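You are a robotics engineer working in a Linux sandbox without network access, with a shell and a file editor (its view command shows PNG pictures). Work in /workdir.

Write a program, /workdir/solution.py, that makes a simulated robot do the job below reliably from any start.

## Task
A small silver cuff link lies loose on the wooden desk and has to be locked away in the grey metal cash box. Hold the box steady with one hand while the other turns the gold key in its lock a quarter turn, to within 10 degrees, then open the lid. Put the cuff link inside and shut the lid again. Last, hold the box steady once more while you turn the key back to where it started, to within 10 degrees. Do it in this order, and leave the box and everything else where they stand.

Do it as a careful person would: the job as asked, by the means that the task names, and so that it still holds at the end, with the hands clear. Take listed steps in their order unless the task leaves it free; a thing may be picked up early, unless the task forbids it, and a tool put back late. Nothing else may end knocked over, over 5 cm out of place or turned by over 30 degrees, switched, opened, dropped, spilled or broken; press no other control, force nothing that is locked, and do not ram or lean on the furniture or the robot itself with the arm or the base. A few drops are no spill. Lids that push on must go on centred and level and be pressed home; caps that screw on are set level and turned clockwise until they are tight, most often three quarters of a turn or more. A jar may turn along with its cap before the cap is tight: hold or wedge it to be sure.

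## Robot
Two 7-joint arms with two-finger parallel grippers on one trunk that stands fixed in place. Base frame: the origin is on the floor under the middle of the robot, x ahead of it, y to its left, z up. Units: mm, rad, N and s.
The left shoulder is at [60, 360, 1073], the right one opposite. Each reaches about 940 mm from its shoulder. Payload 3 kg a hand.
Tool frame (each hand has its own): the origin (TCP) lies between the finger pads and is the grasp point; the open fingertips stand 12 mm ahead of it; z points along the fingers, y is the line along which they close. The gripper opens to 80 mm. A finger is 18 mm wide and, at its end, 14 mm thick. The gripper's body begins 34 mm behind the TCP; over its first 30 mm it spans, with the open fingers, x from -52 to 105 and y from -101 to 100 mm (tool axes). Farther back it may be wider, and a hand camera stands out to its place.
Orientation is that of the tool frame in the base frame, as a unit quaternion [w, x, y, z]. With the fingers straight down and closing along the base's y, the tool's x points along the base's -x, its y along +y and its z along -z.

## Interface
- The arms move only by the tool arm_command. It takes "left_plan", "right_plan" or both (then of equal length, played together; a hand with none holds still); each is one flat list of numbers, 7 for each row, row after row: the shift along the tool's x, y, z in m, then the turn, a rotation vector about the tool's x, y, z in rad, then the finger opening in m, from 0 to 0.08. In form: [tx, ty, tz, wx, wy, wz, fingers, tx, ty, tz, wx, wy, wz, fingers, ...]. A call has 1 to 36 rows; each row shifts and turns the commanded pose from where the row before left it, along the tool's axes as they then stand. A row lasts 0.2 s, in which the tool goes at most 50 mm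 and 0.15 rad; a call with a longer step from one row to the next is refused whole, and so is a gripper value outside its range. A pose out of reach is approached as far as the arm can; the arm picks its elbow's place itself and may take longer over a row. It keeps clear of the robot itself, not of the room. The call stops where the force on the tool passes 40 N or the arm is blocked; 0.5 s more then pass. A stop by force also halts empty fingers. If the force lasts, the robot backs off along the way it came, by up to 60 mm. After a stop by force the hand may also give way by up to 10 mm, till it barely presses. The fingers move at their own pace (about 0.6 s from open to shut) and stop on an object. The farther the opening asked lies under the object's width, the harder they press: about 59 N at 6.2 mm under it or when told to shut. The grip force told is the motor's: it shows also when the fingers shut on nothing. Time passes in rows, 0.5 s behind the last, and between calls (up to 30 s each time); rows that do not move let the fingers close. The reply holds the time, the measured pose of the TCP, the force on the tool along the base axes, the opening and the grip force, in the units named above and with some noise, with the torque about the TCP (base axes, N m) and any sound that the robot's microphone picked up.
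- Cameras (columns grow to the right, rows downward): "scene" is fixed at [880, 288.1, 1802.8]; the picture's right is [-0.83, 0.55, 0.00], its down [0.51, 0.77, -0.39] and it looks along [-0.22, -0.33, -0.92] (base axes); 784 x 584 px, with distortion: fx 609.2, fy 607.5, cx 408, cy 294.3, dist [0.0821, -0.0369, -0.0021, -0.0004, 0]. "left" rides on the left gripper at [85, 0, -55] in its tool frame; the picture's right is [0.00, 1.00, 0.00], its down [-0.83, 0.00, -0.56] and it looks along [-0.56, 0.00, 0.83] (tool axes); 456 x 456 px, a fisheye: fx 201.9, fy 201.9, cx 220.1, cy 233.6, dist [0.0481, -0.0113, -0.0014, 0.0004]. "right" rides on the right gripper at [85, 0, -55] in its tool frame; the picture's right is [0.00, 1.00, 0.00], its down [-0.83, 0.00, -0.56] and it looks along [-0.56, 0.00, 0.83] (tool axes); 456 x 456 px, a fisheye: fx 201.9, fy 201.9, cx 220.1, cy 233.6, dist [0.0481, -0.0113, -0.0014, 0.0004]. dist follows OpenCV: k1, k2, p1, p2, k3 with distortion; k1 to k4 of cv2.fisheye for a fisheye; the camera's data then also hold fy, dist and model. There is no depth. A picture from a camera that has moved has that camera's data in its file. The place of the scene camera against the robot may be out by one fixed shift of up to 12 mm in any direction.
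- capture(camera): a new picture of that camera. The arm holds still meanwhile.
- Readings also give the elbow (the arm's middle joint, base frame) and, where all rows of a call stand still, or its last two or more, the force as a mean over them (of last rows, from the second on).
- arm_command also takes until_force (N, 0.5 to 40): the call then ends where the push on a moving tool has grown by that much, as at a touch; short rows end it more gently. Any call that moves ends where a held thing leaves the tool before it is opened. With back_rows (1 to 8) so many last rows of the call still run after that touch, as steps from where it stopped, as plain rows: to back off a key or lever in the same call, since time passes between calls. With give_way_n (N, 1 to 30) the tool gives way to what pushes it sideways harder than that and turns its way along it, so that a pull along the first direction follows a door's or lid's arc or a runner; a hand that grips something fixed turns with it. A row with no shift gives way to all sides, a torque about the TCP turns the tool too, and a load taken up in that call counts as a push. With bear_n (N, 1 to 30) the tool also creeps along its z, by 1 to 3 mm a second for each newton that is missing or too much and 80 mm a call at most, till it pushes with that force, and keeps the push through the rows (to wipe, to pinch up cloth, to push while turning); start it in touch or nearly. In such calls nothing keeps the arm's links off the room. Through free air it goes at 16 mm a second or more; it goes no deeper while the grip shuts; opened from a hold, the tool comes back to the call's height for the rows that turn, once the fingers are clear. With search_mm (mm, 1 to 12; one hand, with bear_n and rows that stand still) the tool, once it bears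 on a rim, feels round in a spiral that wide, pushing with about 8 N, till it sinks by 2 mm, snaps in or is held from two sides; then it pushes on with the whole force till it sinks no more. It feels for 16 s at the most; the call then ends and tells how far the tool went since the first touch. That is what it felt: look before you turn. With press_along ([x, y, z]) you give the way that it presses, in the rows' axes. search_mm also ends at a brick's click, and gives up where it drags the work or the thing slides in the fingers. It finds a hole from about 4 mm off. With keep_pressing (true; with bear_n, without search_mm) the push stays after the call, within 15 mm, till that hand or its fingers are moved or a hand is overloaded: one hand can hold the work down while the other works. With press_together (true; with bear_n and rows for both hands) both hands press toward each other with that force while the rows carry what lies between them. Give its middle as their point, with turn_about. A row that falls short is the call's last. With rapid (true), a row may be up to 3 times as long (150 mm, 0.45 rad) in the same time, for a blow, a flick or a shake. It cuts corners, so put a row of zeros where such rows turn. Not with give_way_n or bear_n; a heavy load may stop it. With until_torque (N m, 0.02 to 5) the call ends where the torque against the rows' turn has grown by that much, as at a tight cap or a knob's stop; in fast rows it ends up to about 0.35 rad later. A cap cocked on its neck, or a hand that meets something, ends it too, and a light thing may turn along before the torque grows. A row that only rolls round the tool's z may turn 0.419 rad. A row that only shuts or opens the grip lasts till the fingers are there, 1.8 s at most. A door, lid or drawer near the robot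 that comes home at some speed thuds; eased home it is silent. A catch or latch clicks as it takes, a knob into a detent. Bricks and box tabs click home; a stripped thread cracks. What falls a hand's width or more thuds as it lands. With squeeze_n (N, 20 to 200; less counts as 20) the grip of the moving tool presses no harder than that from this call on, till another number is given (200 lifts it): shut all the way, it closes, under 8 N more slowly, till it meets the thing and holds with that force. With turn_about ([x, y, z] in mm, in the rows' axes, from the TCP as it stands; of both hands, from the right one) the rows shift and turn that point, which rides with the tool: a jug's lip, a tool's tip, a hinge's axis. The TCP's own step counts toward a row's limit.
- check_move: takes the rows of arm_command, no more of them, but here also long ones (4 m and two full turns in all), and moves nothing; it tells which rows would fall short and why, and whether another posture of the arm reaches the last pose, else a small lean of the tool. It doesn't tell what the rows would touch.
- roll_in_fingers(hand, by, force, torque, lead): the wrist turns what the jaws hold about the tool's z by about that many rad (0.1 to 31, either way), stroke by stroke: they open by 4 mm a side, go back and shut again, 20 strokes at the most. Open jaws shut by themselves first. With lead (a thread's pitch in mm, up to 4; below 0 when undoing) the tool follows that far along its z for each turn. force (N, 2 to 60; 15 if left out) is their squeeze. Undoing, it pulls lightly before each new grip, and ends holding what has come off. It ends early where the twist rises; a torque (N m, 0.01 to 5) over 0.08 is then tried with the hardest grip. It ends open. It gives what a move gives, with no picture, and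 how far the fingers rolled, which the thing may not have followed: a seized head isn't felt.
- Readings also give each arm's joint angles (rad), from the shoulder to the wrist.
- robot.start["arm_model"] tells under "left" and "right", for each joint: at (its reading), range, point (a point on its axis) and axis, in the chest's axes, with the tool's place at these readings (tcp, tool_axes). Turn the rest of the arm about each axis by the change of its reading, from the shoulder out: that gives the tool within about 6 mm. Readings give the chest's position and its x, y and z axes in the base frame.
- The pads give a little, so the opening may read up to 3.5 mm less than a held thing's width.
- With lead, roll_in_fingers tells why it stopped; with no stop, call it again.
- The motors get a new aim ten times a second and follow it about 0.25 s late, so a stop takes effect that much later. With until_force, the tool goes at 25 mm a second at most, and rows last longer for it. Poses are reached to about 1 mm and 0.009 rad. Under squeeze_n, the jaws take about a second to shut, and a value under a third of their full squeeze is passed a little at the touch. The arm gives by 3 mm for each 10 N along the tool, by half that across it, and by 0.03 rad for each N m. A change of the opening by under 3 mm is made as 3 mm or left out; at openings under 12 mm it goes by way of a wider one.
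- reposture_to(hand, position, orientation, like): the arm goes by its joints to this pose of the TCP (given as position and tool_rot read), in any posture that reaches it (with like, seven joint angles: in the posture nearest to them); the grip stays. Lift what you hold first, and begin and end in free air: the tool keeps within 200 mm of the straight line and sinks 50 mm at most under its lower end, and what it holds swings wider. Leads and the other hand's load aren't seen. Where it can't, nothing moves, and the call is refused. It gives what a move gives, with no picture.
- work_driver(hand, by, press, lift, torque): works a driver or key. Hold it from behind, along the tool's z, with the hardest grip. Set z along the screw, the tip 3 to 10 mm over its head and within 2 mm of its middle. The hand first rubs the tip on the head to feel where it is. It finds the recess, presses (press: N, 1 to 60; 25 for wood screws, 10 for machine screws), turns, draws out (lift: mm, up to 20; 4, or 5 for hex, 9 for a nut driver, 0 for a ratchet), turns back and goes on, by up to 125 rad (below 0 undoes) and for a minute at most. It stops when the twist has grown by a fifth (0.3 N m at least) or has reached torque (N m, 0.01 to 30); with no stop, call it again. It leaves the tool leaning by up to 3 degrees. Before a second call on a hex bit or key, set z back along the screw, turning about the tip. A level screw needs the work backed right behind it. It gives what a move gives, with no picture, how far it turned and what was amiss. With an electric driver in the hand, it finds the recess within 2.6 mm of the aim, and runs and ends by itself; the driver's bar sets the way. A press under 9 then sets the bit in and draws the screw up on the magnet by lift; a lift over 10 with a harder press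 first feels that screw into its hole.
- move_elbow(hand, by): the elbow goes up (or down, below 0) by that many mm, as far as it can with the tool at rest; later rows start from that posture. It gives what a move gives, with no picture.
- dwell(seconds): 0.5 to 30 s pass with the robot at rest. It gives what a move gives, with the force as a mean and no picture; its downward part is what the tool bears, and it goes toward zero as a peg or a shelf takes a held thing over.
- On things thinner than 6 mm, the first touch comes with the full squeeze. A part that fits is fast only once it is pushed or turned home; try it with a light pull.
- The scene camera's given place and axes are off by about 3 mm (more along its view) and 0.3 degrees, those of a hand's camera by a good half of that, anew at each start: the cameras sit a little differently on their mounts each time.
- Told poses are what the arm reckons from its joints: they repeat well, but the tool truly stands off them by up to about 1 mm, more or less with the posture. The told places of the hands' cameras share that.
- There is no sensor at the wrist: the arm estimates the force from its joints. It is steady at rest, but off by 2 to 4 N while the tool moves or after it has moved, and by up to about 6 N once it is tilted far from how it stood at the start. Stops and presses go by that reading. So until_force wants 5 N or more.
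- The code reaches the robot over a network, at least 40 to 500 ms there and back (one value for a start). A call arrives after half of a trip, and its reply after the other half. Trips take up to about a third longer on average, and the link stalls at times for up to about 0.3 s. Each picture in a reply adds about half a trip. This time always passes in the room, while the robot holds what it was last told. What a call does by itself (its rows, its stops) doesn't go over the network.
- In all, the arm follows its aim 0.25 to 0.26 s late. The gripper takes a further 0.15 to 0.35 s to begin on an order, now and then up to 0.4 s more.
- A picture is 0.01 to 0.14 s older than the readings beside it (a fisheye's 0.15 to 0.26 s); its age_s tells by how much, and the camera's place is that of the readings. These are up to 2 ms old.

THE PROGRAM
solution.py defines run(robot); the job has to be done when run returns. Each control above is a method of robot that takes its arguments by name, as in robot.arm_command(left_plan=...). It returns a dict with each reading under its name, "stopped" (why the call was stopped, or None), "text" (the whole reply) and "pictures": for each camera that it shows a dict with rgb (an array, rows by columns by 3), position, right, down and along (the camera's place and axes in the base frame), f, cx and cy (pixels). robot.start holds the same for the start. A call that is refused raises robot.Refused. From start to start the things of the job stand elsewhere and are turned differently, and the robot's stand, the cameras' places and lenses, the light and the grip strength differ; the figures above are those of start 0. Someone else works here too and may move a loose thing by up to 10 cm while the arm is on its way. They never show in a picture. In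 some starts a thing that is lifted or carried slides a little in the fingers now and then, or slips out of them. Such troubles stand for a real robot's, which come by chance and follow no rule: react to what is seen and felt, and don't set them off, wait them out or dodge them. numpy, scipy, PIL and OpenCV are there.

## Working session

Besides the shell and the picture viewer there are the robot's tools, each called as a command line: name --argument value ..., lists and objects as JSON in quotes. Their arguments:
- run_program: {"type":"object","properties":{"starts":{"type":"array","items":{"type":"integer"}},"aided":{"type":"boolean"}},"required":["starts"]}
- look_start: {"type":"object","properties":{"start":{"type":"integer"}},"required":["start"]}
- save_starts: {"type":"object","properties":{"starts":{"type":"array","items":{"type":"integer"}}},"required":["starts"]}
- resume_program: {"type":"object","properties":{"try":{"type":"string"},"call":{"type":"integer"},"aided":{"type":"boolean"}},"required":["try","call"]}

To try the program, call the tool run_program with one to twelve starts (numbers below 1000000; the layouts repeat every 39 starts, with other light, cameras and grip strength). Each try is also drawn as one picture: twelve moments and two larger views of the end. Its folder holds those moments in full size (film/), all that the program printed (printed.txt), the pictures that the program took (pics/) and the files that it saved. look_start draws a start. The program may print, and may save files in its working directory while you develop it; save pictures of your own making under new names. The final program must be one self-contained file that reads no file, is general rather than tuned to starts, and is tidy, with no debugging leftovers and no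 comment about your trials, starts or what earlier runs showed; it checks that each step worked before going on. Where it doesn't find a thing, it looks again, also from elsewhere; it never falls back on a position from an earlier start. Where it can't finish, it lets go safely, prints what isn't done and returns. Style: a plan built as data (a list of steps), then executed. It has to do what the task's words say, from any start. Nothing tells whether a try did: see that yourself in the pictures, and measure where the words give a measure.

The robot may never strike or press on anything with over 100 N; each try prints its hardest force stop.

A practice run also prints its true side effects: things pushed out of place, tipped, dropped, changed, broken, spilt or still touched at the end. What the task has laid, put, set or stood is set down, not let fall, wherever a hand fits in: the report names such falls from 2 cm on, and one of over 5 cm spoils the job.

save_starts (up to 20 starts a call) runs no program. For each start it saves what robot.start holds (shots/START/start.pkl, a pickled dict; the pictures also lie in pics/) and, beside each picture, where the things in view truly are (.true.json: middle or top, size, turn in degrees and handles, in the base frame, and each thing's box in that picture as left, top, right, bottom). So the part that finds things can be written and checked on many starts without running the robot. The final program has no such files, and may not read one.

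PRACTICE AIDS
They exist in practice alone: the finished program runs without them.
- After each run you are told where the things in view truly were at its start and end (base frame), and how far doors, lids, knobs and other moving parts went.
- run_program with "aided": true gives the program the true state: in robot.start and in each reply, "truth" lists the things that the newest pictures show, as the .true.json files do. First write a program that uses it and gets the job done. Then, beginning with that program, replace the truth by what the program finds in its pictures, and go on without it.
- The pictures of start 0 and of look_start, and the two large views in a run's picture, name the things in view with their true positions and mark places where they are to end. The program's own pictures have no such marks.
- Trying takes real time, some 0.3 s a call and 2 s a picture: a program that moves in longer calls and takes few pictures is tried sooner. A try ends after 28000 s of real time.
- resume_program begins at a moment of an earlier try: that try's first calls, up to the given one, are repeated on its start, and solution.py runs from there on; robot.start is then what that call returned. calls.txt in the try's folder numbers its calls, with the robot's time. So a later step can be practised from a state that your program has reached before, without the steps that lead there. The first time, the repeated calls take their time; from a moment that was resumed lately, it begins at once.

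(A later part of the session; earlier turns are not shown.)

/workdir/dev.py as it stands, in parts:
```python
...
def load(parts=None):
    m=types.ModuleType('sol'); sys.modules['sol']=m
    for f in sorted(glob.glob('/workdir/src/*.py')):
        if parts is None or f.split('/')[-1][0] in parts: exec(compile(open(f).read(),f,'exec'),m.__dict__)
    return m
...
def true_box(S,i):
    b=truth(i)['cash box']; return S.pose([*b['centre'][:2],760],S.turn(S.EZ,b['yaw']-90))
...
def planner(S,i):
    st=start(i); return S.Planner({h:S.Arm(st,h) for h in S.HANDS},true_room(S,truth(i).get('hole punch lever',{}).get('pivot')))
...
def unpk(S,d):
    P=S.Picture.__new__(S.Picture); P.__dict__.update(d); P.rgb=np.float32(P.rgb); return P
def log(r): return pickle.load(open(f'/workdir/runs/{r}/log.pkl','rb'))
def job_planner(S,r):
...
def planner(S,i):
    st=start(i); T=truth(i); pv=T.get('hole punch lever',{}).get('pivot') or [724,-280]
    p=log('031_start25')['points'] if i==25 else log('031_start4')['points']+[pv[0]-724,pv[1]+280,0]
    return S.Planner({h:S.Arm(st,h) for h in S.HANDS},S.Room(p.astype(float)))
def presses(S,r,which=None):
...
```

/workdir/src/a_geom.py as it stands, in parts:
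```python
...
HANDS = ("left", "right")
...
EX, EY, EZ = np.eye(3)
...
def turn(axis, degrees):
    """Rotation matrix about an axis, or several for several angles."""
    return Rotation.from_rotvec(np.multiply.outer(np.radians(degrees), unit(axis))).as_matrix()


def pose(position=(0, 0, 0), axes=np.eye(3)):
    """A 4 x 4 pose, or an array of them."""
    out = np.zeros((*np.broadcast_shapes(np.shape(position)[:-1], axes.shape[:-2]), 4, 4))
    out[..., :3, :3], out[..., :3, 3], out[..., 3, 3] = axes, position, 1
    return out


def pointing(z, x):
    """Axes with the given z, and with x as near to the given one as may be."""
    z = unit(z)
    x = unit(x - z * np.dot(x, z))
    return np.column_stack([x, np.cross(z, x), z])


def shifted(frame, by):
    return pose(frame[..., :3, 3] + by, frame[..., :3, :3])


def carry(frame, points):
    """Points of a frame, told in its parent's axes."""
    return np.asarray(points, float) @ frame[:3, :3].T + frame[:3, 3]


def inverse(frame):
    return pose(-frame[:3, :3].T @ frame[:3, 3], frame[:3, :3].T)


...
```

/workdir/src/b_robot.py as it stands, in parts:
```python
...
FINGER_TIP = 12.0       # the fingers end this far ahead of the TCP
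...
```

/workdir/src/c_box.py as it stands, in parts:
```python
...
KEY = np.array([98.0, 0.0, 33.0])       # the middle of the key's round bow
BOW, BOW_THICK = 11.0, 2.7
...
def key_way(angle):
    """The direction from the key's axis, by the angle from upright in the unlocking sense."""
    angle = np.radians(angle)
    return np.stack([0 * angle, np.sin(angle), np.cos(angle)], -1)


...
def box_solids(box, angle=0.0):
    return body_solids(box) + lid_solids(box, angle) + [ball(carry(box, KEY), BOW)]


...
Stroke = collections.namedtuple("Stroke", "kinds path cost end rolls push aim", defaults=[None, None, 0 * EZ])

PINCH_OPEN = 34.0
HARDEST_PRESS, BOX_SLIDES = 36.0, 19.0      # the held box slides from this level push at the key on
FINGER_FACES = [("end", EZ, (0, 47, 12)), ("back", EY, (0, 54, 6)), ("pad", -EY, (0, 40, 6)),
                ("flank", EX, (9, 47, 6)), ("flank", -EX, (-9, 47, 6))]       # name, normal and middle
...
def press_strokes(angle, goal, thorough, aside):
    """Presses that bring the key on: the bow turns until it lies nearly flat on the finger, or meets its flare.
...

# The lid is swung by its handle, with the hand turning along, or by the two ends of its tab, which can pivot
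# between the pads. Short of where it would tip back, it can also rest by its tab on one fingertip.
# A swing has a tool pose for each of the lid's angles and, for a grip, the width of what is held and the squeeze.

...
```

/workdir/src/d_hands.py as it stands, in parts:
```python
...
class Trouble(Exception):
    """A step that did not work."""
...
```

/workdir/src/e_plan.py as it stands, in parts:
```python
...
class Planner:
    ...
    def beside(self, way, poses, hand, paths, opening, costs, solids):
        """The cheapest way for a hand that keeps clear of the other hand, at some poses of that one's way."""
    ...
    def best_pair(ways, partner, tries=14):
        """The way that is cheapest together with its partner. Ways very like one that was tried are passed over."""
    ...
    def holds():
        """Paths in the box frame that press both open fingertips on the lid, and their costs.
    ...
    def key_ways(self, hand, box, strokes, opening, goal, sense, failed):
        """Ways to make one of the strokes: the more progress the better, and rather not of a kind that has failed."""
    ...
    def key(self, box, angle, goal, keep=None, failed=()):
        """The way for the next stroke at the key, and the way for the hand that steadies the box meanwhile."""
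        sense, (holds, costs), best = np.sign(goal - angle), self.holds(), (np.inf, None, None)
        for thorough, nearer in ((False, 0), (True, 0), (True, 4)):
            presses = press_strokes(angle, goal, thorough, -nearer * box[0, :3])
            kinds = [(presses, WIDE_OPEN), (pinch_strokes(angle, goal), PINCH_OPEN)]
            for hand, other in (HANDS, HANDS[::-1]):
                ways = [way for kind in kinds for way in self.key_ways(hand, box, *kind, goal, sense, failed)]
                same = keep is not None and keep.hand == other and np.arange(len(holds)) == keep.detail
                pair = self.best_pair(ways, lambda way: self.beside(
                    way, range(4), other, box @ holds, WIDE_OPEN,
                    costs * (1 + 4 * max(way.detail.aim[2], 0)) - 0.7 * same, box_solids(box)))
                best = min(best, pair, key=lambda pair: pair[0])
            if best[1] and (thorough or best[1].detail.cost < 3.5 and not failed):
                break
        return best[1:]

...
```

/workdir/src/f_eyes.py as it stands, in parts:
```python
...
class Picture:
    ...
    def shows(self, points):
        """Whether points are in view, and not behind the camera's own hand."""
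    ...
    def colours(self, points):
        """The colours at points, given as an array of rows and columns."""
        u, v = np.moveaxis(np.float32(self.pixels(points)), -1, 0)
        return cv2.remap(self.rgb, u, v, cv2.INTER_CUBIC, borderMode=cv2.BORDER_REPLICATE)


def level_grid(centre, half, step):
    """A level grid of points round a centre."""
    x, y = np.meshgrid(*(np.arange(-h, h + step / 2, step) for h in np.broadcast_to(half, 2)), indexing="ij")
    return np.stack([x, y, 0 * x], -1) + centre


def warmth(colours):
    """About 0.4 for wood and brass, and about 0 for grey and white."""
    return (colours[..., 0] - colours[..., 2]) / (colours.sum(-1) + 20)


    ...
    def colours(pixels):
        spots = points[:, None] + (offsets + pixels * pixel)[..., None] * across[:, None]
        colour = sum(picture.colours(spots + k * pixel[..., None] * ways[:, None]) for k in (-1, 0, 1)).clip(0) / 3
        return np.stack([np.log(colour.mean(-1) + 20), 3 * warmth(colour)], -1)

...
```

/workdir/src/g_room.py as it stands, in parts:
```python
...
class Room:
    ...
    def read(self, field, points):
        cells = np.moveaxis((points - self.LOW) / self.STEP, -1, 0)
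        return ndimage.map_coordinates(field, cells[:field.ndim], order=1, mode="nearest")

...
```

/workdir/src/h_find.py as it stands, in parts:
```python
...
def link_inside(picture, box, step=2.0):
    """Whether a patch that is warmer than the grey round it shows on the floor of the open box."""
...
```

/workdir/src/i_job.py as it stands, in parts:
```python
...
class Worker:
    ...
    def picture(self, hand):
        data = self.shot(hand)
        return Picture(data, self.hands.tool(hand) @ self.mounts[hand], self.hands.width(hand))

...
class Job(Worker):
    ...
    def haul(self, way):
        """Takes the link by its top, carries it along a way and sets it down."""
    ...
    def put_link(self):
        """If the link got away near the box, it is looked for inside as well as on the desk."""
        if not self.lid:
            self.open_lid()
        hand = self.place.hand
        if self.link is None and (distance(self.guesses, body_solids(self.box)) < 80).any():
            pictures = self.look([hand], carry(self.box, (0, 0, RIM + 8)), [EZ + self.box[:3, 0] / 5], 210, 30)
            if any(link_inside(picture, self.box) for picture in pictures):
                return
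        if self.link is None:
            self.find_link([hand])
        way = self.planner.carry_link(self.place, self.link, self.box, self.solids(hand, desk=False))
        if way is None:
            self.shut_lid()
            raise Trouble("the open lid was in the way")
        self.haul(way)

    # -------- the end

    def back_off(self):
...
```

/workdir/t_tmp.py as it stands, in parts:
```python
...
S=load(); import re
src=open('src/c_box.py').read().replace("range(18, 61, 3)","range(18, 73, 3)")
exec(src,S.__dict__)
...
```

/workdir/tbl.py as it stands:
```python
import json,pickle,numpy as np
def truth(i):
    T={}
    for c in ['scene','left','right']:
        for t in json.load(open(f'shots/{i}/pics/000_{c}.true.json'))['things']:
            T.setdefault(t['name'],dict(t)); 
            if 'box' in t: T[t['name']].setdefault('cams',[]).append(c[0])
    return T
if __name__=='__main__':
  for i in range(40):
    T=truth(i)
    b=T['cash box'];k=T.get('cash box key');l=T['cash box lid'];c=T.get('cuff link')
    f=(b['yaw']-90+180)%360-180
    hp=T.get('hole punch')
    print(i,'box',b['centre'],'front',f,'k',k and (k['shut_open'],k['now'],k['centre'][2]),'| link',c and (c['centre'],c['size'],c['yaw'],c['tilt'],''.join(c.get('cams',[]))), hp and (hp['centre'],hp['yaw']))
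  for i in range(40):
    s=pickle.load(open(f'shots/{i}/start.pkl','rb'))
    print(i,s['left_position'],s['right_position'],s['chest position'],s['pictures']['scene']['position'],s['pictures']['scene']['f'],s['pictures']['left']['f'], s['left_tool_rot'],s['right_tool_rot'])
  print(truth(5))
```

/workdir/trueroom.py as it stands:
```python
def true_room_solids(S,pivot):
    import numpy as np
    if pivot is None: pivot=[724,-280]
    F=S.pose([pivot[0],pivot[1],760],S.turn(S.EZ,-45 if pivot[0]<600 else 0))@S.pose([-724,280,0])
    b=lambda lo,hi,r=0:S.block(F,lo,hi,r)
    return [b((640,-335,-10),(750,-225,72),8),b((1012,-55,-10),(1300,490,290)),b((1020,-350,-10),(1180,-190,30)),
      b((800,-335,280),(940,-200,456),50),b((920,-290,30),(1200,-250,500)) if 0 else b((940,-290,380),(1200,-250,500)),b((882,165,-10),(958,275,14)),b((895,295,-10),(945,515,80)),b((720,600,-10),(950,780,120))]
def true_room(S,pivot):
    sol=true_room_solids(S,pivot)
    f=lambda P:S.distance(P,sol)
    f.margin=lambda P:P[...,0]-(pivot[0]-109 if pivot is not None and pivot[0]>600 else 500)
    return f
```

```bash
cd /workdir; cat src/f_eyes.py src/g_room.py src/h_find.py; cat log.py
```

```text
# ---------------------------------------------------------------- pictures

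DESK = 760.0


def told_frame(data):
    return pose(data["position"], np.column_stack([data["right"], data["down"], data["along"]]))


class Picture:
    """A picture with its camera's pose and lens. For a hand's camera, opening is that of its fingers."""

    def __init__(self, data, frame, opening=None):
        self.rgb = np.asarray(data["rgb"], np.float32)
        self.frame, self.position, self.opening = frame, frame[:3, 3], opening
        self.focal, self.centre = np.array([data["f"], data["fy"]]), np.array([data["cx"], data["cy"]])
        self.dist, self.fisheye = np.array(data["dist"], float), data["model"] == "fisheye"

    def pixels(self, points):
        x, y, z = np.moveaxis(carry(inverse(self.frame), points), -1, 0)
        k = self.dist
        if self.fisheye:
            r = np.hypot(x, y) + 1e-9
            t = np.arctan2(r, z)
            gain = t * np.polyval([*k[3::-1], 1], t * t) / r
            u, v = x * gain, y * gain
        else:
            x, y = x / np.maximum(z, 1), y / np.maximum(z, 1)
            r2 = x * x + y * y
            gain = np.polyval([k[4], k[1], k[0], 1], np.minimum(r2, 1))
            u = x * gain + 2 * k[2] * x * y + k[3] * (r2 + 2 * x * x)
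            v = y * gain + 2 * k[3] * x * y + k[2] * (r2 + 2 * y * y)
        return np.stack([u, v], -1) * self.focal + self.centre

    def shows(self, points):
        """Whether points are in view, and not behind the camera's own hand."""
        pixels = self.pixels(points)
        seen = ((pixels > 2) & (pixels < np.array(self.rgb.shape[1::-1]) - 3)).all(-1)
        if self.opening is not None:
            x, y, z = np.moveaxis(carry(inverse(self.frame), points) @ LENS_AXES.T, -1, 0)
            steps = LENS[0] / np.maximum(-x, 1e-3)
            across, ahead = np.abs(y * steps), LENS[2] + z * steps
            finger = (ahead < 27) & (across > self.opening / 2 - 9) & (across < self.opening / 2 + 36)
            seen &= ~(finger | (ahead < -22)) & (np.linalg.norm(pixels - self.centre, axis=-1) < 1.06 * self.focal[0])
        return seen

    def colours(self, points):
        """The colours at points, given as an array of rows and columns."""
        u, v = np.moveaxis(np.float32(self.pixels(points)), -1, 0)
        return cv2.remap(self.rgb, u, v, cv2.INTER_CUBIC, borderMode=cv2.BORDER_REPLICATE)


def level_grid(centre, half, step):
    """A level grid of points round a centre."""
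    x, y = np.meshgrid(*(np.arange(-h, h + step / 2, step) for h in np.broadcast_to(half, 2)), indexing="ij")
    return np.stack([x, y, 0 * x], -1) + centre


def warmth(colours):
    """About 0.4 for wood and brass, and about 0 for grey and white."""
    return (colours[..., 0] - colours[..., 2]) / (colours.sum(-1) + 20)


def edge_profiles(picture, points, ways, lines, offsets):
    """How well an edge, or a thin dark line, shows at offsets across each point; and the directions of the offsets."""
    across = unit(np.cross(ways, points - picture.position))
    pixel = np.linalg.norm(points - picture.position, axis=1)[:, None] / picture.focal[0]

    def colours(pixels):
        spots = points[:, None] + (offsets + pixels * pixel)[..., None] * across[:, None]
        colour = sum(picture.colours(spots + k * pixel[..., None] * ways[:, None]) for k in (-1, 0, 1)).clip(0) / 3
        return np.stack([np.log(colour.mean(-1) + 20), 3 * warmth(colour)], -1)

    dark = np.minimum(colours(-1.7), colours(1.7))[..., 0] - colours(0)[..., 0]
    strength = np.where(lines[:, None], 3 * dark.clip(0), np.linalg.norm(colours(1) - colours(-1), axis=-1))
    return strength / (strength + 0.25), across


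def fit_edges(pictures, frame, edges, spread, freedoms=np.eye(6)[:3]):
    """Moves a frame in three ways, by about the spread at most, till its edges fit the pictures; tells how well.

    For an eye, edges gives points, the edges' directions there, and which of them are thin dark lines.
    """
    moves = np.array(list(itertools.product(np.linspace(-1, 1, 13), repeat=3)))
    while True:
        offsets, profiles, levers = np.linspace(-3, 3, 97) * spread, [], []
        for picture in pictures:
            points, ways, lines = edges(carry(inverse(frame), picture.position))
            seen = picture.shows(carry(frame, points))
            if seen.any():
                profile, across = edge_profiles(picture, carry(frame, points[seen]), ways[seen] @ frame[:3, :3].T,
                                                lines[seen], offsets)
                across = across @ frame[:3, :3]
                profiles.append(profile)
                levers.append(np.hstack([across, np.cross(points[seen], across)]) @ freedoms.T)
        if not profiles:
            return frame, 0.0
        profiles, levers = np.vstack(profiles), np.vstack(levers)
        scores = profiles[np.arange(len(levers)), np.int32(48.5 + 16 * moves @ levers.T).clip(0, 96)].mean(1)
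        move = spread * moves[scores.argmax()] @ freedoms
        frame = frame @ pose(move[:3], Rotation.from_rotvec(move[3:]).as_matrix())
        if spread < 2:
            return frame, scores.max()
        spread /= 3


def finger_edges(_):
    """The outlines of the open fingers and their dark pads, as the hand's camera sees them."""
    ends = np.array([[(49.4, -4), (49.4, 9)], [(54.7, -4), (54.7, 9)], [(40, 10.4), (54, 10.4)],
                     [(56.3, -5.5), (66.5, -20.5)], [(47.5, -5.5), (39.8, -13.5)], [(33.5, -14), (38.5, -14)]])
    ends = np.insert(np.vstack([ends, ends * [-1, 1]]), 0, FINGER_WIDE / 2, axis=2)
    points = np.linspace(ends[:, 0], ends[:, 1], 8).reshape(-1, 3)
    return points, np.tile(unit(ends[:, 1] - ends[:, 0]), (8, 1)), np.zeros(len(points), bool)


def camera_mount(shots, tool):
    """The pose of a hand's camera in the tool's frame, corrected by where its pictures show the open fingers."""
    told = inverse(tool) @ told_frame(shots[-1])
    return inverse(fit_edges([Picture(data, told) for data in shots], np.eye(4), finger_edges, 5.5)[0]) @ told


# ---------------------------------------------------------------- the room

def stereo_points(pictures, focal=170.0, half=270):
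    """Points of the room, from pictures that one camera took at places side by side, facing the same way."""
    first = pictures[0]
    u, v = np.meshgrid(np.arange(-half, half + 1.0), np.arange(-half, half / 2))
    rays = np.stack([u / focal, v / focal, np.ones_like(u)], -1) @ first.frame[:3, :3].T
    flat, size = [], u.shape[::-1]
    for picture in pictures:
        far = picture.position + 1000 * rays
        colour = np.log(picture.colours(far).clip(0) + 25)
        detail = cv2.GaussianBlur(colour, (0, 0), 0.7) - cv2.GaussianBlur(colour, (0, 0), 2.5)
        seen = cv2.erode(np.uint8(picture.shows(far)), np.ones((7, 7))) > 0
        flat.append((detail, np.float32(seen)))

    def window(image):
        return cv2.GaussianBlur(image, (0, 0), 2.0)

    def energy(image):
        return window((image * image).sum(-1))

    own, nearness, costs = energy(flat[0][0]), np.arange(0, 1 / 150, 1 / 14000), []
    for near in nearness:
        misses = []
        for picture, (detail, seen) in zip(pictures[1:], flat[1:]):
            x, y, _ = carry(inverse(first.frame), picture.position) * near * focal
            shift = np.float32([[1, 0, x], [0, 1, y]])
            detail = cv2.warpAffine(detail, shift, size)
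            miss = energy(detail - flat[0][0]) / (energy(detail) + own + 1e-4)
            misses.append(np.where(cv2.warpAffine(seen, shift, size) > 0.99, miss, 1))
        costs.append((np.minimum(misses[0], misses[2]) + np.minimum(misses[1], misses[3])) / 2)
    costs = np.array(costs)
    best = costs.argmin(0).clip(1, len(costs) - 2)
    before, least, after = (np.take_along_axis(costs, (best + k)[None], 0)[0] for k in (-1, 0, 1))
    rival = np.where(np.abs(np.arange(len(costs))[:, None, None] - best) > 3, costs, 1).min(0)
    near = (best + ((before - after) / (2 * (before + after - 2 * least) + 1e-6)).clip(-1, 1)) * nearness[1]
    slope = ndimage.gaussian_gradient_magnitude(flat[0][0].sum(-1), 0.8)
    sure = (flat[0][1] > 0) & (own > 6e-4) & (slope > 0.5 * ndimage.maximum_filter(slope, 7))
    sure &= (least < 0.2) & (rival > 2 * least + 0.03) & (near > 1 / 1500)
    return first.position + rays[sure] / near[sure, None]


class Room:
    """Tells the distance to whatever stands on the desk or hangs over it, and how far the desk's top reaches."""

    LOW, SIZE, STEP = np.array([200, -900, DESK]), (115, 190, 75), 10.0

    def __init__(self, points):
        counts = self.count(points[points[:, 2] > DESK + 22])
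        taken = (counts > 0) & (27 * ndimage.uniform_filter(counts, 3) > 11.5)
        taken[..., :15] = np.maximum.accumulate(taken[..., 14::-1], 2)[..., ::-1]
        self.field = np.float32(self.STEP * ndimage.distance_transform_edt(~taken))
        level = self.count(points)[..., 0]
        cells = np.argwhere((level > 0) & (25 * ndimage.uniform_filter(level - counts[..., :12].sum(2), 5) > 8))
        top = np.zeros(self.SIZE[:2], np.uint8)
        if len(cells):
            cv2.fillConvexPoly(top, cv2.convexHull(np.int32(cells[:, ::-1])), 1)
        self.top = self.STEP * (ndimage.distance_transform_edt(top) - ndimage.distance_transform_edt(1 - top))

    def count(self, points):
        cells = np.int32(np.round((points - self.LOW) / self.STEP))
        counts = np.zeros(self.SIZE, np.float32)
        np.add.at(counts, tuple(cells[((cells >= 0) & (cells < self.SIZE)).all(1)].T), 1)
        return counts

    def read(self, field, points):
        cells = np.moveaxis((points - self.LOW) / self.STEP, -1, 0)
        return ndimage.map_coordinates(field, cells[:field.ndim], order=1, mode="nearest")

    def __call__(self, points):
        return self.read(self.field, points) - 2

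    def margin(self, points):
        """How far points lie within the edge of the desk."""
        return self.read(self.top, points) - self.STEP


# ---------------------------------------------------------------- finding the box

FOOT, SEAM, SHOULDER = 7.0, 52.0, 75.5      # heights of the edges that show; the lid is domed above the last
SKIN, CORNER = np.array([82.8, 124.5, 0.0]), 5.0
SLIDING = np.array([(*EX, 0, 0, 0), (*EY, 0, 0, 0), (0, 0, 0, *EZ / SIDE)])     # the ways a box moves on the desk


def box_guesses(pictures, most=4, step=6.0):
    """Poses at which a grey top of the box's size shows in all pictures. Its front and back are not told apart."""
    grid = level_grid((750, 50, DESK + SHOULDER), (450, 750), step)
    grey, weight = 0, 1e-3
    for picture in pictures:
        colours, seen = picture.colours(grid), picture.shows(grid)
        grey = grey + seen * (1.3 - warmth(colours) / 0.2).clip(0, 1) * (colours.mean(-1) / 60).clip(0, 1)
        weight = weight + seen
    grey = np.float32(grey / weight) ** 2
    patch, scores = level_grid((0, 0, 0), 186, step), []
    for heading in range(0, 180, 4):
        out = (np.abs(patch @ turn(EZ, heading))[..., :2] - [FRONT, SIDE]).max(-1)
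        inside, around = out < 0, (out > 0) & (out < 36)
        scores.append(cv2.filter2D(grey, -1, inside / inside.sum() - around / around.sum()))
    best, guesses = np.max(scores, 0), []
    for _ in range(most):
        at = np.unravel_index(best.argmax(), best.shape)
        guesses.append(pose(grid[at] - SHOULDER * EZ, turn(EZ, 4 * np.argmax([score[at] for score in scores]))))
        best[np.linalg.norm(grid - grid[at], axis=-1) < 80] = -1
    return guesses


def box_edges(eye):
    """The shut box's outline and seam as an eye sees them."""
    edges = []
    for normal, way in ((EX, EY), (-EX, EY), (EY, EX), (-EY, EX)):
        line = normal * SKIN + np.arange(14 - SKIN @ way, SKIN @ way - 14, 4)[:, None] * way
        before = (eye - line[0]) @ normal
        if before < 0:
            dome = 5.5 * EZ - 10 * normal if eye[2] - SHOULDER < -0.55 * before else 0
            edges += [(point + SHOULDER * EZ + dome, way, False) for point in line]
        else:
            edges += [(point + FOOT * EZ, way, False) for point in line if abs(point[1]) > 20]
            edges += [(point + SEAM * EZ, way, True) for point in line if abs(point[1]) > 40 and normal[0] >= 0]
    for signs in itertools.product((-1, 1), (-1, 1), [0]):
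        if np.prod(((eye - signs * SKIN) * signs)[:2]) < 0:
            centre = signs * (SKIN - CORNER)
            across = unit(np.cross(eye - centre, EZ))
            corner = centre + CORNER * across * np.sign(across @ signs)
            edges += [(corner + height * EZ, EZ, False) for height in np.arange(FOOT + 3, SHOULDER - 3, 3)]
    points, ways, lines = map(np.array, zip(*edges))
    return points - 0.8 * EX, ways, lines


def fit_box(pictures, box, spread):
    return fit_edges(pictures, box, box_edges, spread, SLIDING)


def key_edges(angle, eye):
    """The edges of the key's bow and of the lock's round boss as an eye sees them: points, directions and weights."""
    normal, view = key_way(angle + 90), eye - KEY
    arc = np.radians(np.arange(-126, 127, 7))[:, None]
    out = np.cos(arc) * EX + np.sin(arc) * key_way(angle)
    near, facing = BOW_THICK / 2 * np.sign(view @ normal) * normal, out[out @ view > 0]
    round_boss = key_way(np.arange(0, 360, 24))
    boss = KEY * (EY + EZ) + BOW * round_boss + np.where(round_boss @ view > 0, 82, 85)[:, None] * EX
    points = np.vstack([KEY + BOW * out + near, KEY + BOW * facing - near, boss])
    ways = np.vstack([np.cross(normal, out), np.cross(normal, facing), np.cross(EX, round_boss)])
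    return points, ways, np.repeat((1, 1.3, 2), (len(out), len(facing), len(boss)))


def key_fits(picture, box, angles, step=0.25, half=28, reach=16):
    """For each angle: how well the key's outline fits a picture, and by what shift along the box's front."""
    eye = carry(inverse(box), picture.position)
    axes, far = pointing(KEY - eye, EY), np.linalg.norm(KEY - eye)
    pixel = far / picture.focal[0] / step
    colour = np.log(picture.colours(carry(box, KEY + level_grid((0, 0, 0), half, step) @ axes.T)).clip(0) + 20)
    colour = np.dstack([colour.mean(-1), np.diff(colour)])
    slopes = [pixel * ndimage.gaussian_filter(colour, pixel / 2, order, axes=(0, 1)) for order in ((1, 0), (0, 1))]
    windows = np.lib.stride_tricks.sliding_window_view(slopes, (2 * reach + 1, 2 * reach + 1), (1, 2))
    shifts, fits = level_grid((0, 0, 0), reach * step, step), []
    for angle in angles:
        points, ways, weights = key_edges(angle, eye)
        rays, across = (points - eye) @ axes, unit(np.cross(ways @ axes, EZ))[:, :2]
        u, v = np.int32(np.round((far * rays[:, :2] / rays[:, 2:] + half) / step)).T - reach
        strength = np.linalg.norm(np.einsum("pk,kpcuv->pcuv", across, windows[:, u, v]), axis=1)
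        scores = np.average(strength / (strength + 0.08), 0, weights) - 0.001 * (shifts ** 2).sum(-1)
        fits.append((scores.max(), shifts[..., 0].flat[scores.argmax()]))
    return fits


def fit_key(pictures, box):
    """The key's angle, how well it fits, and how far along the front the key lies from its place."""
    angles, asides = np.arange(-6, 97, 2.0), np.arange(-10, 11, 5)
    fits = np.mean([[key_fits(picture, box @ pose(aside * EY), angles) for aside in asides] for picture in pictures], 0)
    nearest = fits[..., 0].max(1).argmax()
    scores, shifts = fits[nearest].T
    best = scores.argmax()
    weights = np.exp((scores - scores[best]) / 0.006) * (np.abs(angles - angles[best]) <= 10)
    return np.average(angles, weights=weights), scores[best], asides[nearest] + 0.7 * shifts[best]


def silhouette(frame, low, high, eye):
    """The outline of a slice of the box between two heights, as an eye sees it: points and directions."""
    middle, half = np.array([-0.8, 0, (low + high) / 2]), SKIN + EZ * (high - low) / 2
    eye, edges = carry(inverse(frame), eye) - middle, []
    for a, b in itertools.combinations([EX, -EX, EY, -EY, EZ, -EZ], 2):
        way = np.abs(np.cross(a, b))
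        if way.any() and ((eye - a * half) @ a) * ((eye - b * half) @ b) < 0:
            edges += [((a + b) * half + k * way, way) for k in np.arange(8 - half @ way, half @ way - 6, 4)]
    points, ways = map(np.array, zip(*edges))
    return carry(frame, middle + points), ways @ frame[:3, :3].T


def open_box_edges(angle, eye):
    """The outlines of the body and of the raised lid, each where the other does not hide it."""
    here = np.eye(4)
    parts = [(silhouette(here, FOOT, SEAM, eye), lid_solids(here, angle)),
             (silhouette(lid_frame(angle), SEAM, SHOULDER, eye), body_solids(here))]
    edges = []
    for (points, ways), solids in parts:
        rays = points + np.arange(0, 260, 10)[:, None, None] * unit(eye - points)
        shown = distance(rays, solids[:1]).min(0) > 4
        edges.append(np.hstack([points, ways])[shown])
    edges = np.vstack(edges)
    return edges[:, :3], edges[:, 3:], np.zeros(len(edges), bool)


def fit_lid(pictures, box):
    """How far the lid stands open, and the box's pose if that is clearly another than the given one."""
    models = {0: box_edges} | {angle: functools.partial(open_box_edges, angle) for angle in range(45, 106, 4)}
    fits = {angle: fit_edges(pictures, box, edges, 16, SLIDING) for angle, edges in models.items()}
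    angle = max(fits, key=lambda angle: fits[angle][1])
    moved, fit = fits[angle]
    return angle, moved if fit > fit_edges(pictures, box, models[angle], 3, SLIDING)[1] + 0.08 else box


# ---------------------------------------------------------------- finding the cuff link

def link_map(picture, grid, step):
    """How much each point of a grid looks like the link: a small drab patch, alone on lighter or redder ground."""
    colours = cv2.GaussianBlur(np.log(picture.colours(grid).clip(0) + 15), (0, 0), 1.8 / step)

    def circle(radius, count):
        shifts = np.int32(np.round(key_way(np.arange(count) * 360 / count)[:, 1:] * radius / step))
        return np.array([np.roll(colours, shift, (0, 1)) for shift in shifts])

    inner, outer, tone = circle(4.5, 6), circle(17, 20), np.float32([2, -1, 0])
    middle, ground = inner.mean(0), np.median(outer, 0)
    contrast = ground @ tone - np.sort(inner @ tone, 0)[-2]
    alone = np.sort(np.linalg.norm(outer - middle, axis=-1), 0)[1]
    alone /= 0.6 * np.linalg.norm(ground - middle, axis=-1) + 0.03
    rough = np.median(np.linalg.norm(outer - ground, axis=-1), 0)
    red, green, blue = np.moveaxis(middle, -1, 0)
    drab = ((0.5 - (red - green)) / 0.15).clip(0, 1) * ((green - blue - 0.05) / 0.15).clip(0, 1) * (red > green - 0.1)
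    return (contrast / 0.4).clip(0, 1) * alone.clip(0, 1) * drab / (1 + (rough / 0.15) ** 2)


def link_spots(pictures, centre, half, step, free):
    """Places round a centre that look like the link: (likeness, place), the best first.

    They have to show at one place on the centre's level in several pictures, which things on other levels do not.
    """
    grid = level_grid(centre + 6 * EZ, np.add(half, 30), step)
    maps = np.array([cv2.GaussianBlur(link_map(picture, grid, step), (0, 0), 3 / step) for picture in pictures])
    maps = np.sort(maps * [picture.shows(grid) for picture in pictures], 0)[(len(pictures) - 1) // 3:]
    likeness = maps[0] * free(grid) * (np.abs(grid - centre)[..., :2] <= half).all(-1)
    spots = []
    while len(spots) < 5 and likeness.max() > 0.02:
        at = np.unravel_index(likeness.argmax(), likeness.shape)
        gap = np.linalg.norm(grid - grid[at], axis=-1)
        spots.append((likeness[at], np.average(grid[gap < 14], 0, maps.mean(0)[gap < 14]) - 6 * EZ))
        likeness[gap < 30] = 0
    return spots


def link_inside(picture, box, step=2.0):
    """Whether a patch that is warmer than the grey round it shows on the floor of the open box."""
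    floor = level_grid((0, 0, WALL + 4), (FRONT - 9, SIDE - 9), step)
    eye = carry(inverse(box), picture.position)
    at_rim = floor + (eye - floor) * (RIM - WALL - 4) / (eye[2] - WALL - 4)
    seen = picture.shows(carry(box, floor)) & (np.abs(at_rim[..., :2]) < [FRONT - 7, SIDE - 7]).all(-1)
    tint = seen * warmth(picture.colours(carry(box, floor)).clip(0))
    patch, around = (ndimage.gaussian_filter(tint, size) / (ndimage.gaussian_filter(1.0 * seen, size) + 0.02)
                     for size in (3 / step, 14 / step))
    return (patch - around)[seen].max(initial=0) > 0.06


def bare_spots(pictures, near, free, step=4.0):
    """Spots on the desk's level round which a picture shows no edge, well apart, the nearest first."""
    grid, bare, spots = level_grid(near, 450, step), False, []
    for picture in pictures:
        slope = ndimage.gaussian_gradient_magnitude(np.log(picture.colours(grid).mean(-1).clip(0) + 15), 1)
        bare = bare | (step * ndimage.distance_transform_edt(picture.shows(grid) & (slope < 0.05)) > 34)
    for spot in sorted(grid[bare & free(grid)], key=lambda spot: np.linalg.norm(spot - near)):
        if all(np.linalg.norm(spot - other) > 70 for other in spots):
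            spots.append(spot)
    return spots
import pickle,time
def T(now): return {t['name']:t for t in now.get('truth',[])}
LOG={'pics':[],'keys':[],'lids':[],'links':[],'inside':[]}; TR={}; J=[]
def tr(job):
    TR.update(T(job.hands.now)); return TR
def tbox(job):
    b=tr(job).get('cash box'); return None if b is None else pose([*b['centre'][:2],760],turn(EZ,b['yaw']-90))
def berr(job):
    t=tbox(job)
    if t is None: return ''
    m=inverse(t)@job.box; e=(m[0,3],m[1,3],np.degrees(np.arctan2(m[1,0],m[0,0])))
    return "(%.0f,%.0f,%.0f)"%e if np.abs(e).max()>2.5 else ''
def tv(job,n): return tr(job).get(n,{}).get('now')
def pk(P): return dict(P.__dict__,rgb=np.uint8(P.rgb))
def say(*a): print(*a,end='|')
def wrap(cls,name,after=None,before=None):
    f=getattr(cls,name)
    def g(s,*a,**k):
        if before: before(s,*a)
        r=f(s,*a,**k)
        if after: after(s,r,*a)
        return r
    setattr(cls,name,g)
def fwrap(name,after):
    f=globals()[name]
    def g(*a):
        r=f(*a); after(r,*a); return r
    globals()[name]=g
def sname(k):
    d=k.detail
    if d.push is None: return f'{k.hand[0]}P{d.rolls[0]}>{d.rolls[1]}={d.end:.0f}'
    return f'{k.hand[0]}{d.kinds[0][0][0].upper()}{np.degrees(np.arctan2(d.push[1],d.push[2]))%360:.0f}={d.end:.0f}'
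LAST={}
for n in ('fit_key','fit_box','fit_lid'): fwrap(n,lambda r,*a,n=n:LAST.update({n:(r,a)}))
def a_key(s,r,*a):
    s.hands.rest('left',1); (_,scores,_),(pics,box)=LAST['fit_key']; k=tv(s,'cash box key')
    LOG['keys'].append(dict(pics=[pk(p) for p in pics],box=box,tbox=tbox(s),key=k,fit=LAST['fit_box'][0][1],score=scores.max()))
    say(f"k{r if r is None else round(r)}/{k if k is None else round(k)}"+(f" s{scores.max():.2f}" if r is None or scores.max()<.5 else '')+(berr(s) if r is not None else ''))
def a_lid(s,r,*a):
    s.hands.rest('left',1); LOG['lids'].append(dict(pics=[pk(p) for p in LAST['fit_lid'][1][0]],box=s.box,lid=tv(s,'cash box lid'))); say(f"lid{r:.0f}/{tv(s,'cash box lid')}"+berr(s))
def lerr(s,p):
    c=tr(s).get('cuff link',{}).get('centre'); return '%.0f,%.0f'%tuple(p[:2]-(c[:2] if c else 0))
def a_spots(s,r,pics,centre,half,step):
    s.hands.rest('left',1); LOG['links'].append(dict(pics=[pk(p) for p in pics],box=s.box,centre=centre,half=half,step=step,true=tr(s).get('cuff link')))
    say(f'L{len(pics)}',*[f'{100*x[0]:.0f}@{lerr(s,x[1])}' for x in r[:1]],*[f'{100*x[0]:.0f}' for x in r[1:2]])
wrap(Job,'read_key',a_key); wrap(Job,'read_lid',a_lid); wrap(Job,'spots',a_spots)
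wrap(Job,'pinch',before=lambda s,w:say(sname(w))); wrap(Job,'press',before=lambda s,w:say(sname(w)))
wrap(Job,'steady',before=lambda s,w:say('h'))
wrap(Job,'haul',lambda s,r,*a:LOG['inside'].append(dict(pic=pk(s.picture(s.place.hand)),box=s.box,true=(s.hands.rest('left',1),tr(s).get('cuff link'))[1])))
fwrap('link_inside',lambda r,*a:say(f'in{int(r)}'))
wrap(Hands,'grip',lambda s,r,h,o,*a:o==0 and say(f'w{r:.0f}'))
_room=Room.__init__
def _ri(s,p): LOG['points']=np.float32(p); _room(s,p)
Room.__init__=_ri
wrap(Planner,'lid_and_link',lambda s,r,*a:r[0] and say(f"{r[0].hand[0]}{ {8:'H',70:'T',None:'K'}[r[0].detail.width]}{r[1]:.0f} {r[2].hand[0]}"))
wrap(Job,'haul',before=lambda s,r:say(f"top{r.path[:,2,3].max()-760:.0f}"))
_att=attempt
def attempt(job,step):
    try: return _att(job,step) if step.what not in SKIP else True
    finally:
        LOG['job']={k:v for k,v in job.__dict__.items() if k in ('box','mounts','scene_shift','key','lid','link')}; LOG['truth']=dict(TR)
        say(f"[{job.hands.now['t']:.0f}s]") if step.what in ('turn the key a quarter turn','shut the lid','clear the hands') else 0; pickle.dump(LOG,open('log.pkl','wb'))
SKIP=[]
LOG['trace']=[]; LOG['routes']=[]
class Spy:
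    def __init__(s,r): s.r=r
    def __getattr__(s,n):
        f=getattr(s.r,n)
        if n not in('arm_command','reposture_to','capture'): return f
        def g(**k):
            import sys
            o=f(**k); who=[]; fr=sys._getframe(1)
            while fr:
                if fr.f_code.co_name not in('g','send','<genexpr>','<listcomp>'): who.append(fr.f_code.co_name)
                fr=fr.f_back
            LOG['trace'].append(dict(call=n,who=who[:4],hand=k.get('hand') or k.get('camera') or ('left' if 'left_plan' in k else 'right'),like=k.get('like'),**{a:b for a,b in o.items() if a not in('pictures','text')}))
            return o
        return g
_ji=Job.__init__
def _jinit(s,robot): _ji(s,Spy(robot)); LOG['arms']={k:v for k,v in robot.start.items() if k!='pictures'}
Job.__init__=_jinit
wrap(Planner,'route',lambda s,r,*a:r is None and LOG['routes'].append(a))
LOG['arms']=None
```

```bash
cd /workdir; cat > t_in2.py <<'E'
from dev import *
import os
S=load(); from scipy import ndimage
def score(picture,box,step=2.0):
    floor=S.level_grid((0,0,S.WALL+4),(S.FRONT-9,S.SIDE-9),step); eye=S.carry(S.inverse(box),picture.position)
    at=floor+(eye-floor)*(S.RIM-S.WALL-4)/(eye[2]-S.WALL-4)
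    seen=picture.shows(S.carry(box,floor))&(np.abs(at[...,:2])<[S.FRONT-7,S.SIDE-7]).all(-1)
    tint=seen*S.warmth(picture.colours(S.carry(box,floor)).clip(0))
    p,a=(ndimage.gaussian_filter(tint,s)/(ndimage.gaussian_filter(1.0*seen,s)+.02) for s in(3/step,14/step))
    return floor,seen,(p-a)*seen
out=[]
for d in sorted(glob.glob('runs/03[3-7]_*')):
    if not os.path.exists(d+'/log.pkl'): continue
    L=log(d[5:])
    for e in L.get('inside',[]):
        if not e['true']: out.append(f"{d[5:]} no truth"); continue
        t=S.carry(S.inverse(e['box']),e['true']['centre'])
        if abs(t[0])>81 or abs(t[1])>125: continue
        P=unpk(S,e['pic']); f,seen,s=score(P,e['box']); g=np.linalg.norm(f[...,:2]-t[:2],axis=-1)
        out.append(f"{d[5:].replace('start','')} at {t[:2].round()} seen {seen[g<8].mean():.1f} here {s[g<12].max():.2f} else {s[g>25].max():.2f}")
print('\n'.join(out))
E
python3 t_in2.py
```

```text
033_12 at [ -0. -63.] seen 1.0 here 0.14 else 0.02
033_18 at [26. 61.] seen 1.0 here 0.12 else 0.02
033_3 at [ -8. -66.] seen 1.0 here 0.15 else 0.03
033_31 at [-2.  2.] seen 1.0 here 0.13 else 0.03
033_6 at [-0.  1.] seen 1.0 here 0.13 else 0.02
034_12 at [ -1. -65.] seen 1.0 here 0.13 else 0.02
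034_14 at [40. 58.] seen 0.7 here 0.13 else 0.02
034_22 at [-8.  3.] seen 1.0 here 0.13 else 0.02
034_34 at [24. -4.] seen 1.0 here 0.13 else 0.02
034_9 at [  4. -66.] seen 1.0 here 0.09 else 0.02
035_55 at [22. -4.] seen 1.0 here 0.11 else 0.02
035_59 at [49. 65.] seen 0.5 here 0.09 else 0.03
035_63 at [ 45. -35.] seen 0.6 here 0.14 else 0.02
035_65 at [ 43. -65.] seen 0.0 here 0.09 else 0.02
035_74 at [ 5. -1.] seen 1.0 here 0.13 else 0.03
036_53 at [35. 56.] seen 1.0 here 0.10 else 0.02
036_60 at [ -0. -29.] seen 1.0 here 0.13 else 0.02
036_62 at [ -1. -64.] seen 1.0 here 0.14 else 0.02
036_69 at [ 48. -29.] seen 1.0 here 0.13 else 0.03
036_75 at [-0. -0.] seen 1.0 here 0.13 else 0.02
036_77 at [  0. -30.] seen 1.0 here 0.12 else 0.03
037_39 at [25. 30.] seen 1.0 here 0.13 else 0.02
037_40 at [ -0. -30.] seen 1.0 here 0.14 else 0.03
037_44 at [ -3. -34.] seen 1.0 here 0.13 else 0.02
037_46 at [1. 0.] seen 1.0 here 0.11 else 0.03
037_50 at [ 0. -0.] seen 1.0 here 0.11 else 0.02
037_54 at [ -2. -65.] seen 1.0 here 0.13 else 0.03
037_56 at [24. 66.] seen 1.0 here 0.14 else 0.02
037_67 at [-1. -1.] seen 1.0 here 0.13 else 0.03
037_68 at [-1. -1.] seen 1.0 here 0.13 else 0.02
```

```bash
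cd /workdir; timeout 550 python3 t_reach2.py 1 5 10 27 16 | cut -c1-700; echo; timeout 20 cat t_key.py
```

```text
5 r 40(eq-50):P0[23] 50(eq-40):P0[8] 60(eq-30):(-1) 80(eq-10):B0[14] 90(eq0):(-3) 110(eq20):E13[25] 120(eq30):E6[36] 130(eq40):E6[23] 140(eq50):E6[17] 170(eq80):(-1) 200(eq110):B0[25] 210(eq120):B0[5] 220(eq-50):(-3)
10 r 40(eq-50):P6[4] 50(eq-40):P6[7] 60(eq-30):(-8) 70(eq-20):(-9) 80(eq-10):(-1) 90(eq0):(-8) 110(eq20):(-2) 120(eq30):E6[18] 130(eq40):E6[14] 140(eq50):E6[10] 200(eq110):(-3)
16 l 100(eq10):P0[2] 110(eq20):P0[3] 130(eq40):(-3) 140(eq50):B0[11] 150(eq60):B6[14] 160(eq70):B6[20] 180(eq90):(-7) 190(eq100):E6[12] 210(eq120):E6[4] 220(eq-50):E6[18] 230(eq-40):E6[27] 240(eq-30):E13[13] 320(eq50):(-6)

from dev import *
S=load()
for i in map(int,sys.argv[1:]):
    P=planner(S,i); B=true_box(S,i); t=time.time(); out=f'{i:2} x{B[0,3]:.0f} f{front(i):4}'
    for a,g in ((0,90),(90,0)):
        s=np.sign(g-a); h=None; out+=' ||'
        for n in range(9):
            k,h=P.key(B,a,g,h)
            if k is None: out+=' NONE'; break
            d=k.detail; H=S.inverse(B)@h.path[-1]
            if d.push is None: out+=f' {k.hand[0]}P{d.rolls[0]}>{d.rolls[1]}l{d.rolls[2]}{"io"[d.rolls[3]>0]}'
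            else:
                n=d.path[1][:3,:3].T@d.push; mid=d.path[1][:3,:3].T@(S.KEY-d.path[1][:3,3])
                out+=f' {k.hand[0]}{d.kinds[0][0][0].upper()}{np.degrees(np.arctan2(d.push[1],d.push[2]))%360:.0f}t{-np.degrees(np.arcsin(d.push[0])):.0f}T{100*S.press_aim(a,s,d.push)[1]:.0f}'
            out+=f'={d.end:.0f}@{H[0,3]:.0f}'; a=d.end
            if s*(a-g)>=-3: break
    print(out,f'{time.time()-t:.0f}s',flush=True)
```

```bash
cd /workdir; cat runs/037_start44/printed.txt | cut -c1-1500; (timeout 500 python3 t_key.py 5 &  timeout 500 python3 t_key.py 10 & wait); nproc; python3 - <<'E'
from dev import *
S=load(); presses(S,'037_start44')
E
```

```text
L5 58@-2,-7 13|L5 11@311,-92 8|L3 60@-2,0|kNone/0 s0.32|k0/0|h|rE129=30|k54/57 s0.48|rB201=93|k85/89|rB208=92|k87/90|[354s]|rH105 l|w8|lid105/105.0(4,1,-0)|top94|L1 44@5,2|w16|w8|lid0/-0.0|[484s]|k86/90|h|rE134=54|k75/72(-1,4,-1)|rE123=44|k44/47|Trying to turn the key back: no arm reaches the key
Trying to turn the key back: no arm reaches the key
Trying to turn the key back: no arm reaches the key
Trying to turn the key back: no arm reaches the key
[707s]|Not done: turn the key back; clear the hands
10 x713 f  -7 || rE123t6T28=24@0 NONE || NONE 32s
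 5 x741 f -25 || rE129t6T28=30@0 rE144t4T38=45@0 NONE || rE144t6T34=64@0 rE124t8T35=43@0 NONE 37s
2
0 p [-2, 27, -18] hold [1, -5, -27] at [-2. 81.] slip 0,1,1.0 key 0>57
1 p [-2, -4, -38] hold [-3, 3, -28] at [-2. 80.] slip 0,0,-0.0 key 57>89
2 p [-3, -13, -36] hold [-5, 5, -28] at [-1. 81.] slip 0,0,-0.0 key 89>90
3 p [-7, 20, -33] hold [2, -5, -30] at [-1. 41.] slip 0,0,-0.0 key 90>72
4 p [-6, 24, -24] hold [1, -7, -30] at [-1. 41.] slip -1,-0,1.0 key 72>47
```

```bash
cd /workdir; python3 - <<'E'
import re
p='src/i_job.py'; s=open(p).read()
s=s.replace('''            raise Trouble("the open lid was in the way")
        self.haul(way)
''','''            raise Trouble("the open lid was in the way")
        self.haul(way)
        if not link_inside(self.picture(hand), self.box):
            raise Trouble("the cuff link is not to be seen in the box")
''')
open(p,'w').write(s)
p='src/c_box.py'; s=open(p).read()
s=s.replace('''

# The lid is swung by its handle''','''

def edge_strokes(angle, goal):
    """Presses with the edge of a fingertip on one half of the bow, which turn it past lying flat on the finger."""
    sense, found = np.sign(goal - angle), []
    for past, side, tilt in itertools.product(range(-10, 41, 5), (90, 270), (0, 4, 8, 13)):
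        gain, normal = min(abs(goal - angle), 50 - past), key_way(angle + side)
        half, push = sense * np.cross(EX, normal), key_way(angle + sense * gain / 3 + side)
        end = key_way(angle - sense * past + side) * np.cos(np.radians(tilt)) - EX * np.sin(np.radians(tilt))
        begin = KEY + EDGE_LEVER * half - BOW_THICK / 2 * normal + 3 * EX
        for spin, flip, mirror in itertools.product(range(-24, 25, 4), (1, -1), (1, -1)):
            axes = turn(end, spin) @ pointing(end, flip * EX)
            touch = pose(begin - axes @ (0, 47 * mirror - 7 * np.sign(axes[:, 1] @ half), FINGER_TIP), axes)
            near, pressed = shifted(touch, -5 * push), shifted(touch, (EDGE_LEVER * np.radians(gain) + 2) * push)
            away = near @ pose(-45 * EZ)
            cost = 6 + (max(past, 0) / 20) ** 2 + (tilt / 10) ** 2 + (spin / 12) ** 2
            found.append(Stroke(["edge", ("edge", past // 15)], [away, near, pressed, away], cost,
                                angle + sense * gain, push=push, aim=push))
    return found


# The lid is swung by its handle''')
s=s.replace('''PINCH_OPEN = 34.0
''','''PINCH_OPEN = 34.0
EDGE_LEVER = 7.0                            # a fingertip's edge is set this far from the key's axis
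''')
open(p,'w').write(s)
p='src/e_plan.py'; s=open(p).read()
s=s.replace('''            presses = press_strokes(angle, goal, thorough, -nearer * box[0, :3])
''','''            presses = press_strokes(angle, goal, thorough, -nearer * box[0, :3])
            presses += edge_strokes(angle, goal) if nearer else []
''')
open(p,'w').write(s)
E
cat > t_edge.py <<'E'
from dev import *
S=load(); np.set_printoptions(suppress=True,precision=2)
for i in map(int,sys.argv[1:]):
    P=planner(S,i); B=true_box(S,i); holds,costs=P.holds()
    for a,g in ((20,90),(30,90),(45,90),(60,90),(72,90),(80,90),(88,0),(75,0),(60,0),(45,0),(30,0),(20,0),(10,0)):
        s=np.sign(g-a); st=S.edge_strokes(a,g); o=f'{i} {a}>{g}:'
        for h,ot in (S.HANDS,S.HANDS[::-1]):
            w=P.key_ways(h,B,st,80,g,s,[])
            if not w: continue
            c,k,H=P.best_pair(w,lambda way:P.beside(way,range(4),ot,B@holds,80,costs,S.box_solids(B)))
            o+=f' {h[0]} n{len(w)}'
            if k:
                d=k.detail; A=d.path[1][:3,:3]
                o+=f' cost {c:.1f} a={np.degrees(np.arctan2(-A[2,2],A[1,2])):.0f} tilt {-np.degrees(np.arcsin(A[0,2])):.0f} spin {np.degrees(np.arcsin(A[0,1])):.0f} end {d.end:.0f} push {d.push} T {s*np.cross(d.push,(d.path[1]@[0,47,12,1])[:3]-S.KEY)[0]:.0f} {s*np.cross(d.push,(d.path[1]@[0,-47,12,1])[:3]-S.KEY)[0]:.0f} hold {(S.inverse(B)@H.path[-1])[:2,3].round()}'
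        print(o,flush=True)
E
(timeout 550 python3 t_edge.py 5 > v/e5.txt &  timeout 550 python3 t_edge.py 10 27 > v/e10.txt & wait); cat v/e5.txt v/e10.txt
```

```text
5 20>90: r n12 cost 13.2 a=30 tilt 13 spin -4 end 80 push [ 0.    0.77 -0.64] T 13 106 hold [25. 40.]
5 30>90: r n16 cost 13.6 a=35 tilt 13 spin -4 end 85 push [ 0.    0.66 -0.75] T 13 105 hold [0. 0.]
5 45>90: r n16 cost 13.9 a=35 tilt 13 spin -4 end 85 push [ 0.    0.52 -0.85] T 13 100 hold [0. 0.]
5 60>90: r n16 cost 15.1 a=35 tilt 13 spin -4 end 85 push [ 0.    0.37 -0.93] T 13 92 hold [0. 0.]
5 72>90: r n16 cost 16.4 a=37 tilt 13 spin 4 end 87 push [ 0.    0.22 -0.97] T 12 83 hold [ 0. 20.]
5 80>90: r n4 cost 17.8 a=40 tilt 13 spin 0 end 90 push [ 0.    0.12 -0.99] T 12 80 hold [0. 0.]
5 88>0:
5 75>0:
5 60>0:
5 45>0: r n7 cost 11.7 a=40 tilt 13 spin 0 end 0 push [ 0.    0.87 -0.5 ] T -79 13 hold [ 0. 20.]
5 30>0: r n9 cost 11.9 a=40 tilt 13 spin 0 end 0 push [ 0.    0.94 -0.34] T -75 13 hold [ 0. 20.]
5 20>0: r n9 cost 12.4 a=35 tilt 13 spin 0 end 0 push [ 0.    0.97 -0.23] T -74 13 hold [ 0. 20.]
5 10>0: r n9 cost 13.3 a=35 tilt 13 spin 0 end 0 push [ 0.    0.99 -0.12] T -70 13 hold [ 0. 20.]
10 20>90:
10 30>90:
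10 45>90:
10 60>90:
10 72>90:
10 80>90:
10 88>0:
10 75>0:
10 60>0:
10 45>0:
10 30>0:
10 20>0:
10 10>0:
27 20>90:
27 30>90:
27 45>90:
27 60>90:
27 72>90:
27 80>90:
27 88>0:
27 75>0:
27 60>0:
27 45>0:
27 30>0:
27 20>0:
27 10>0:
```

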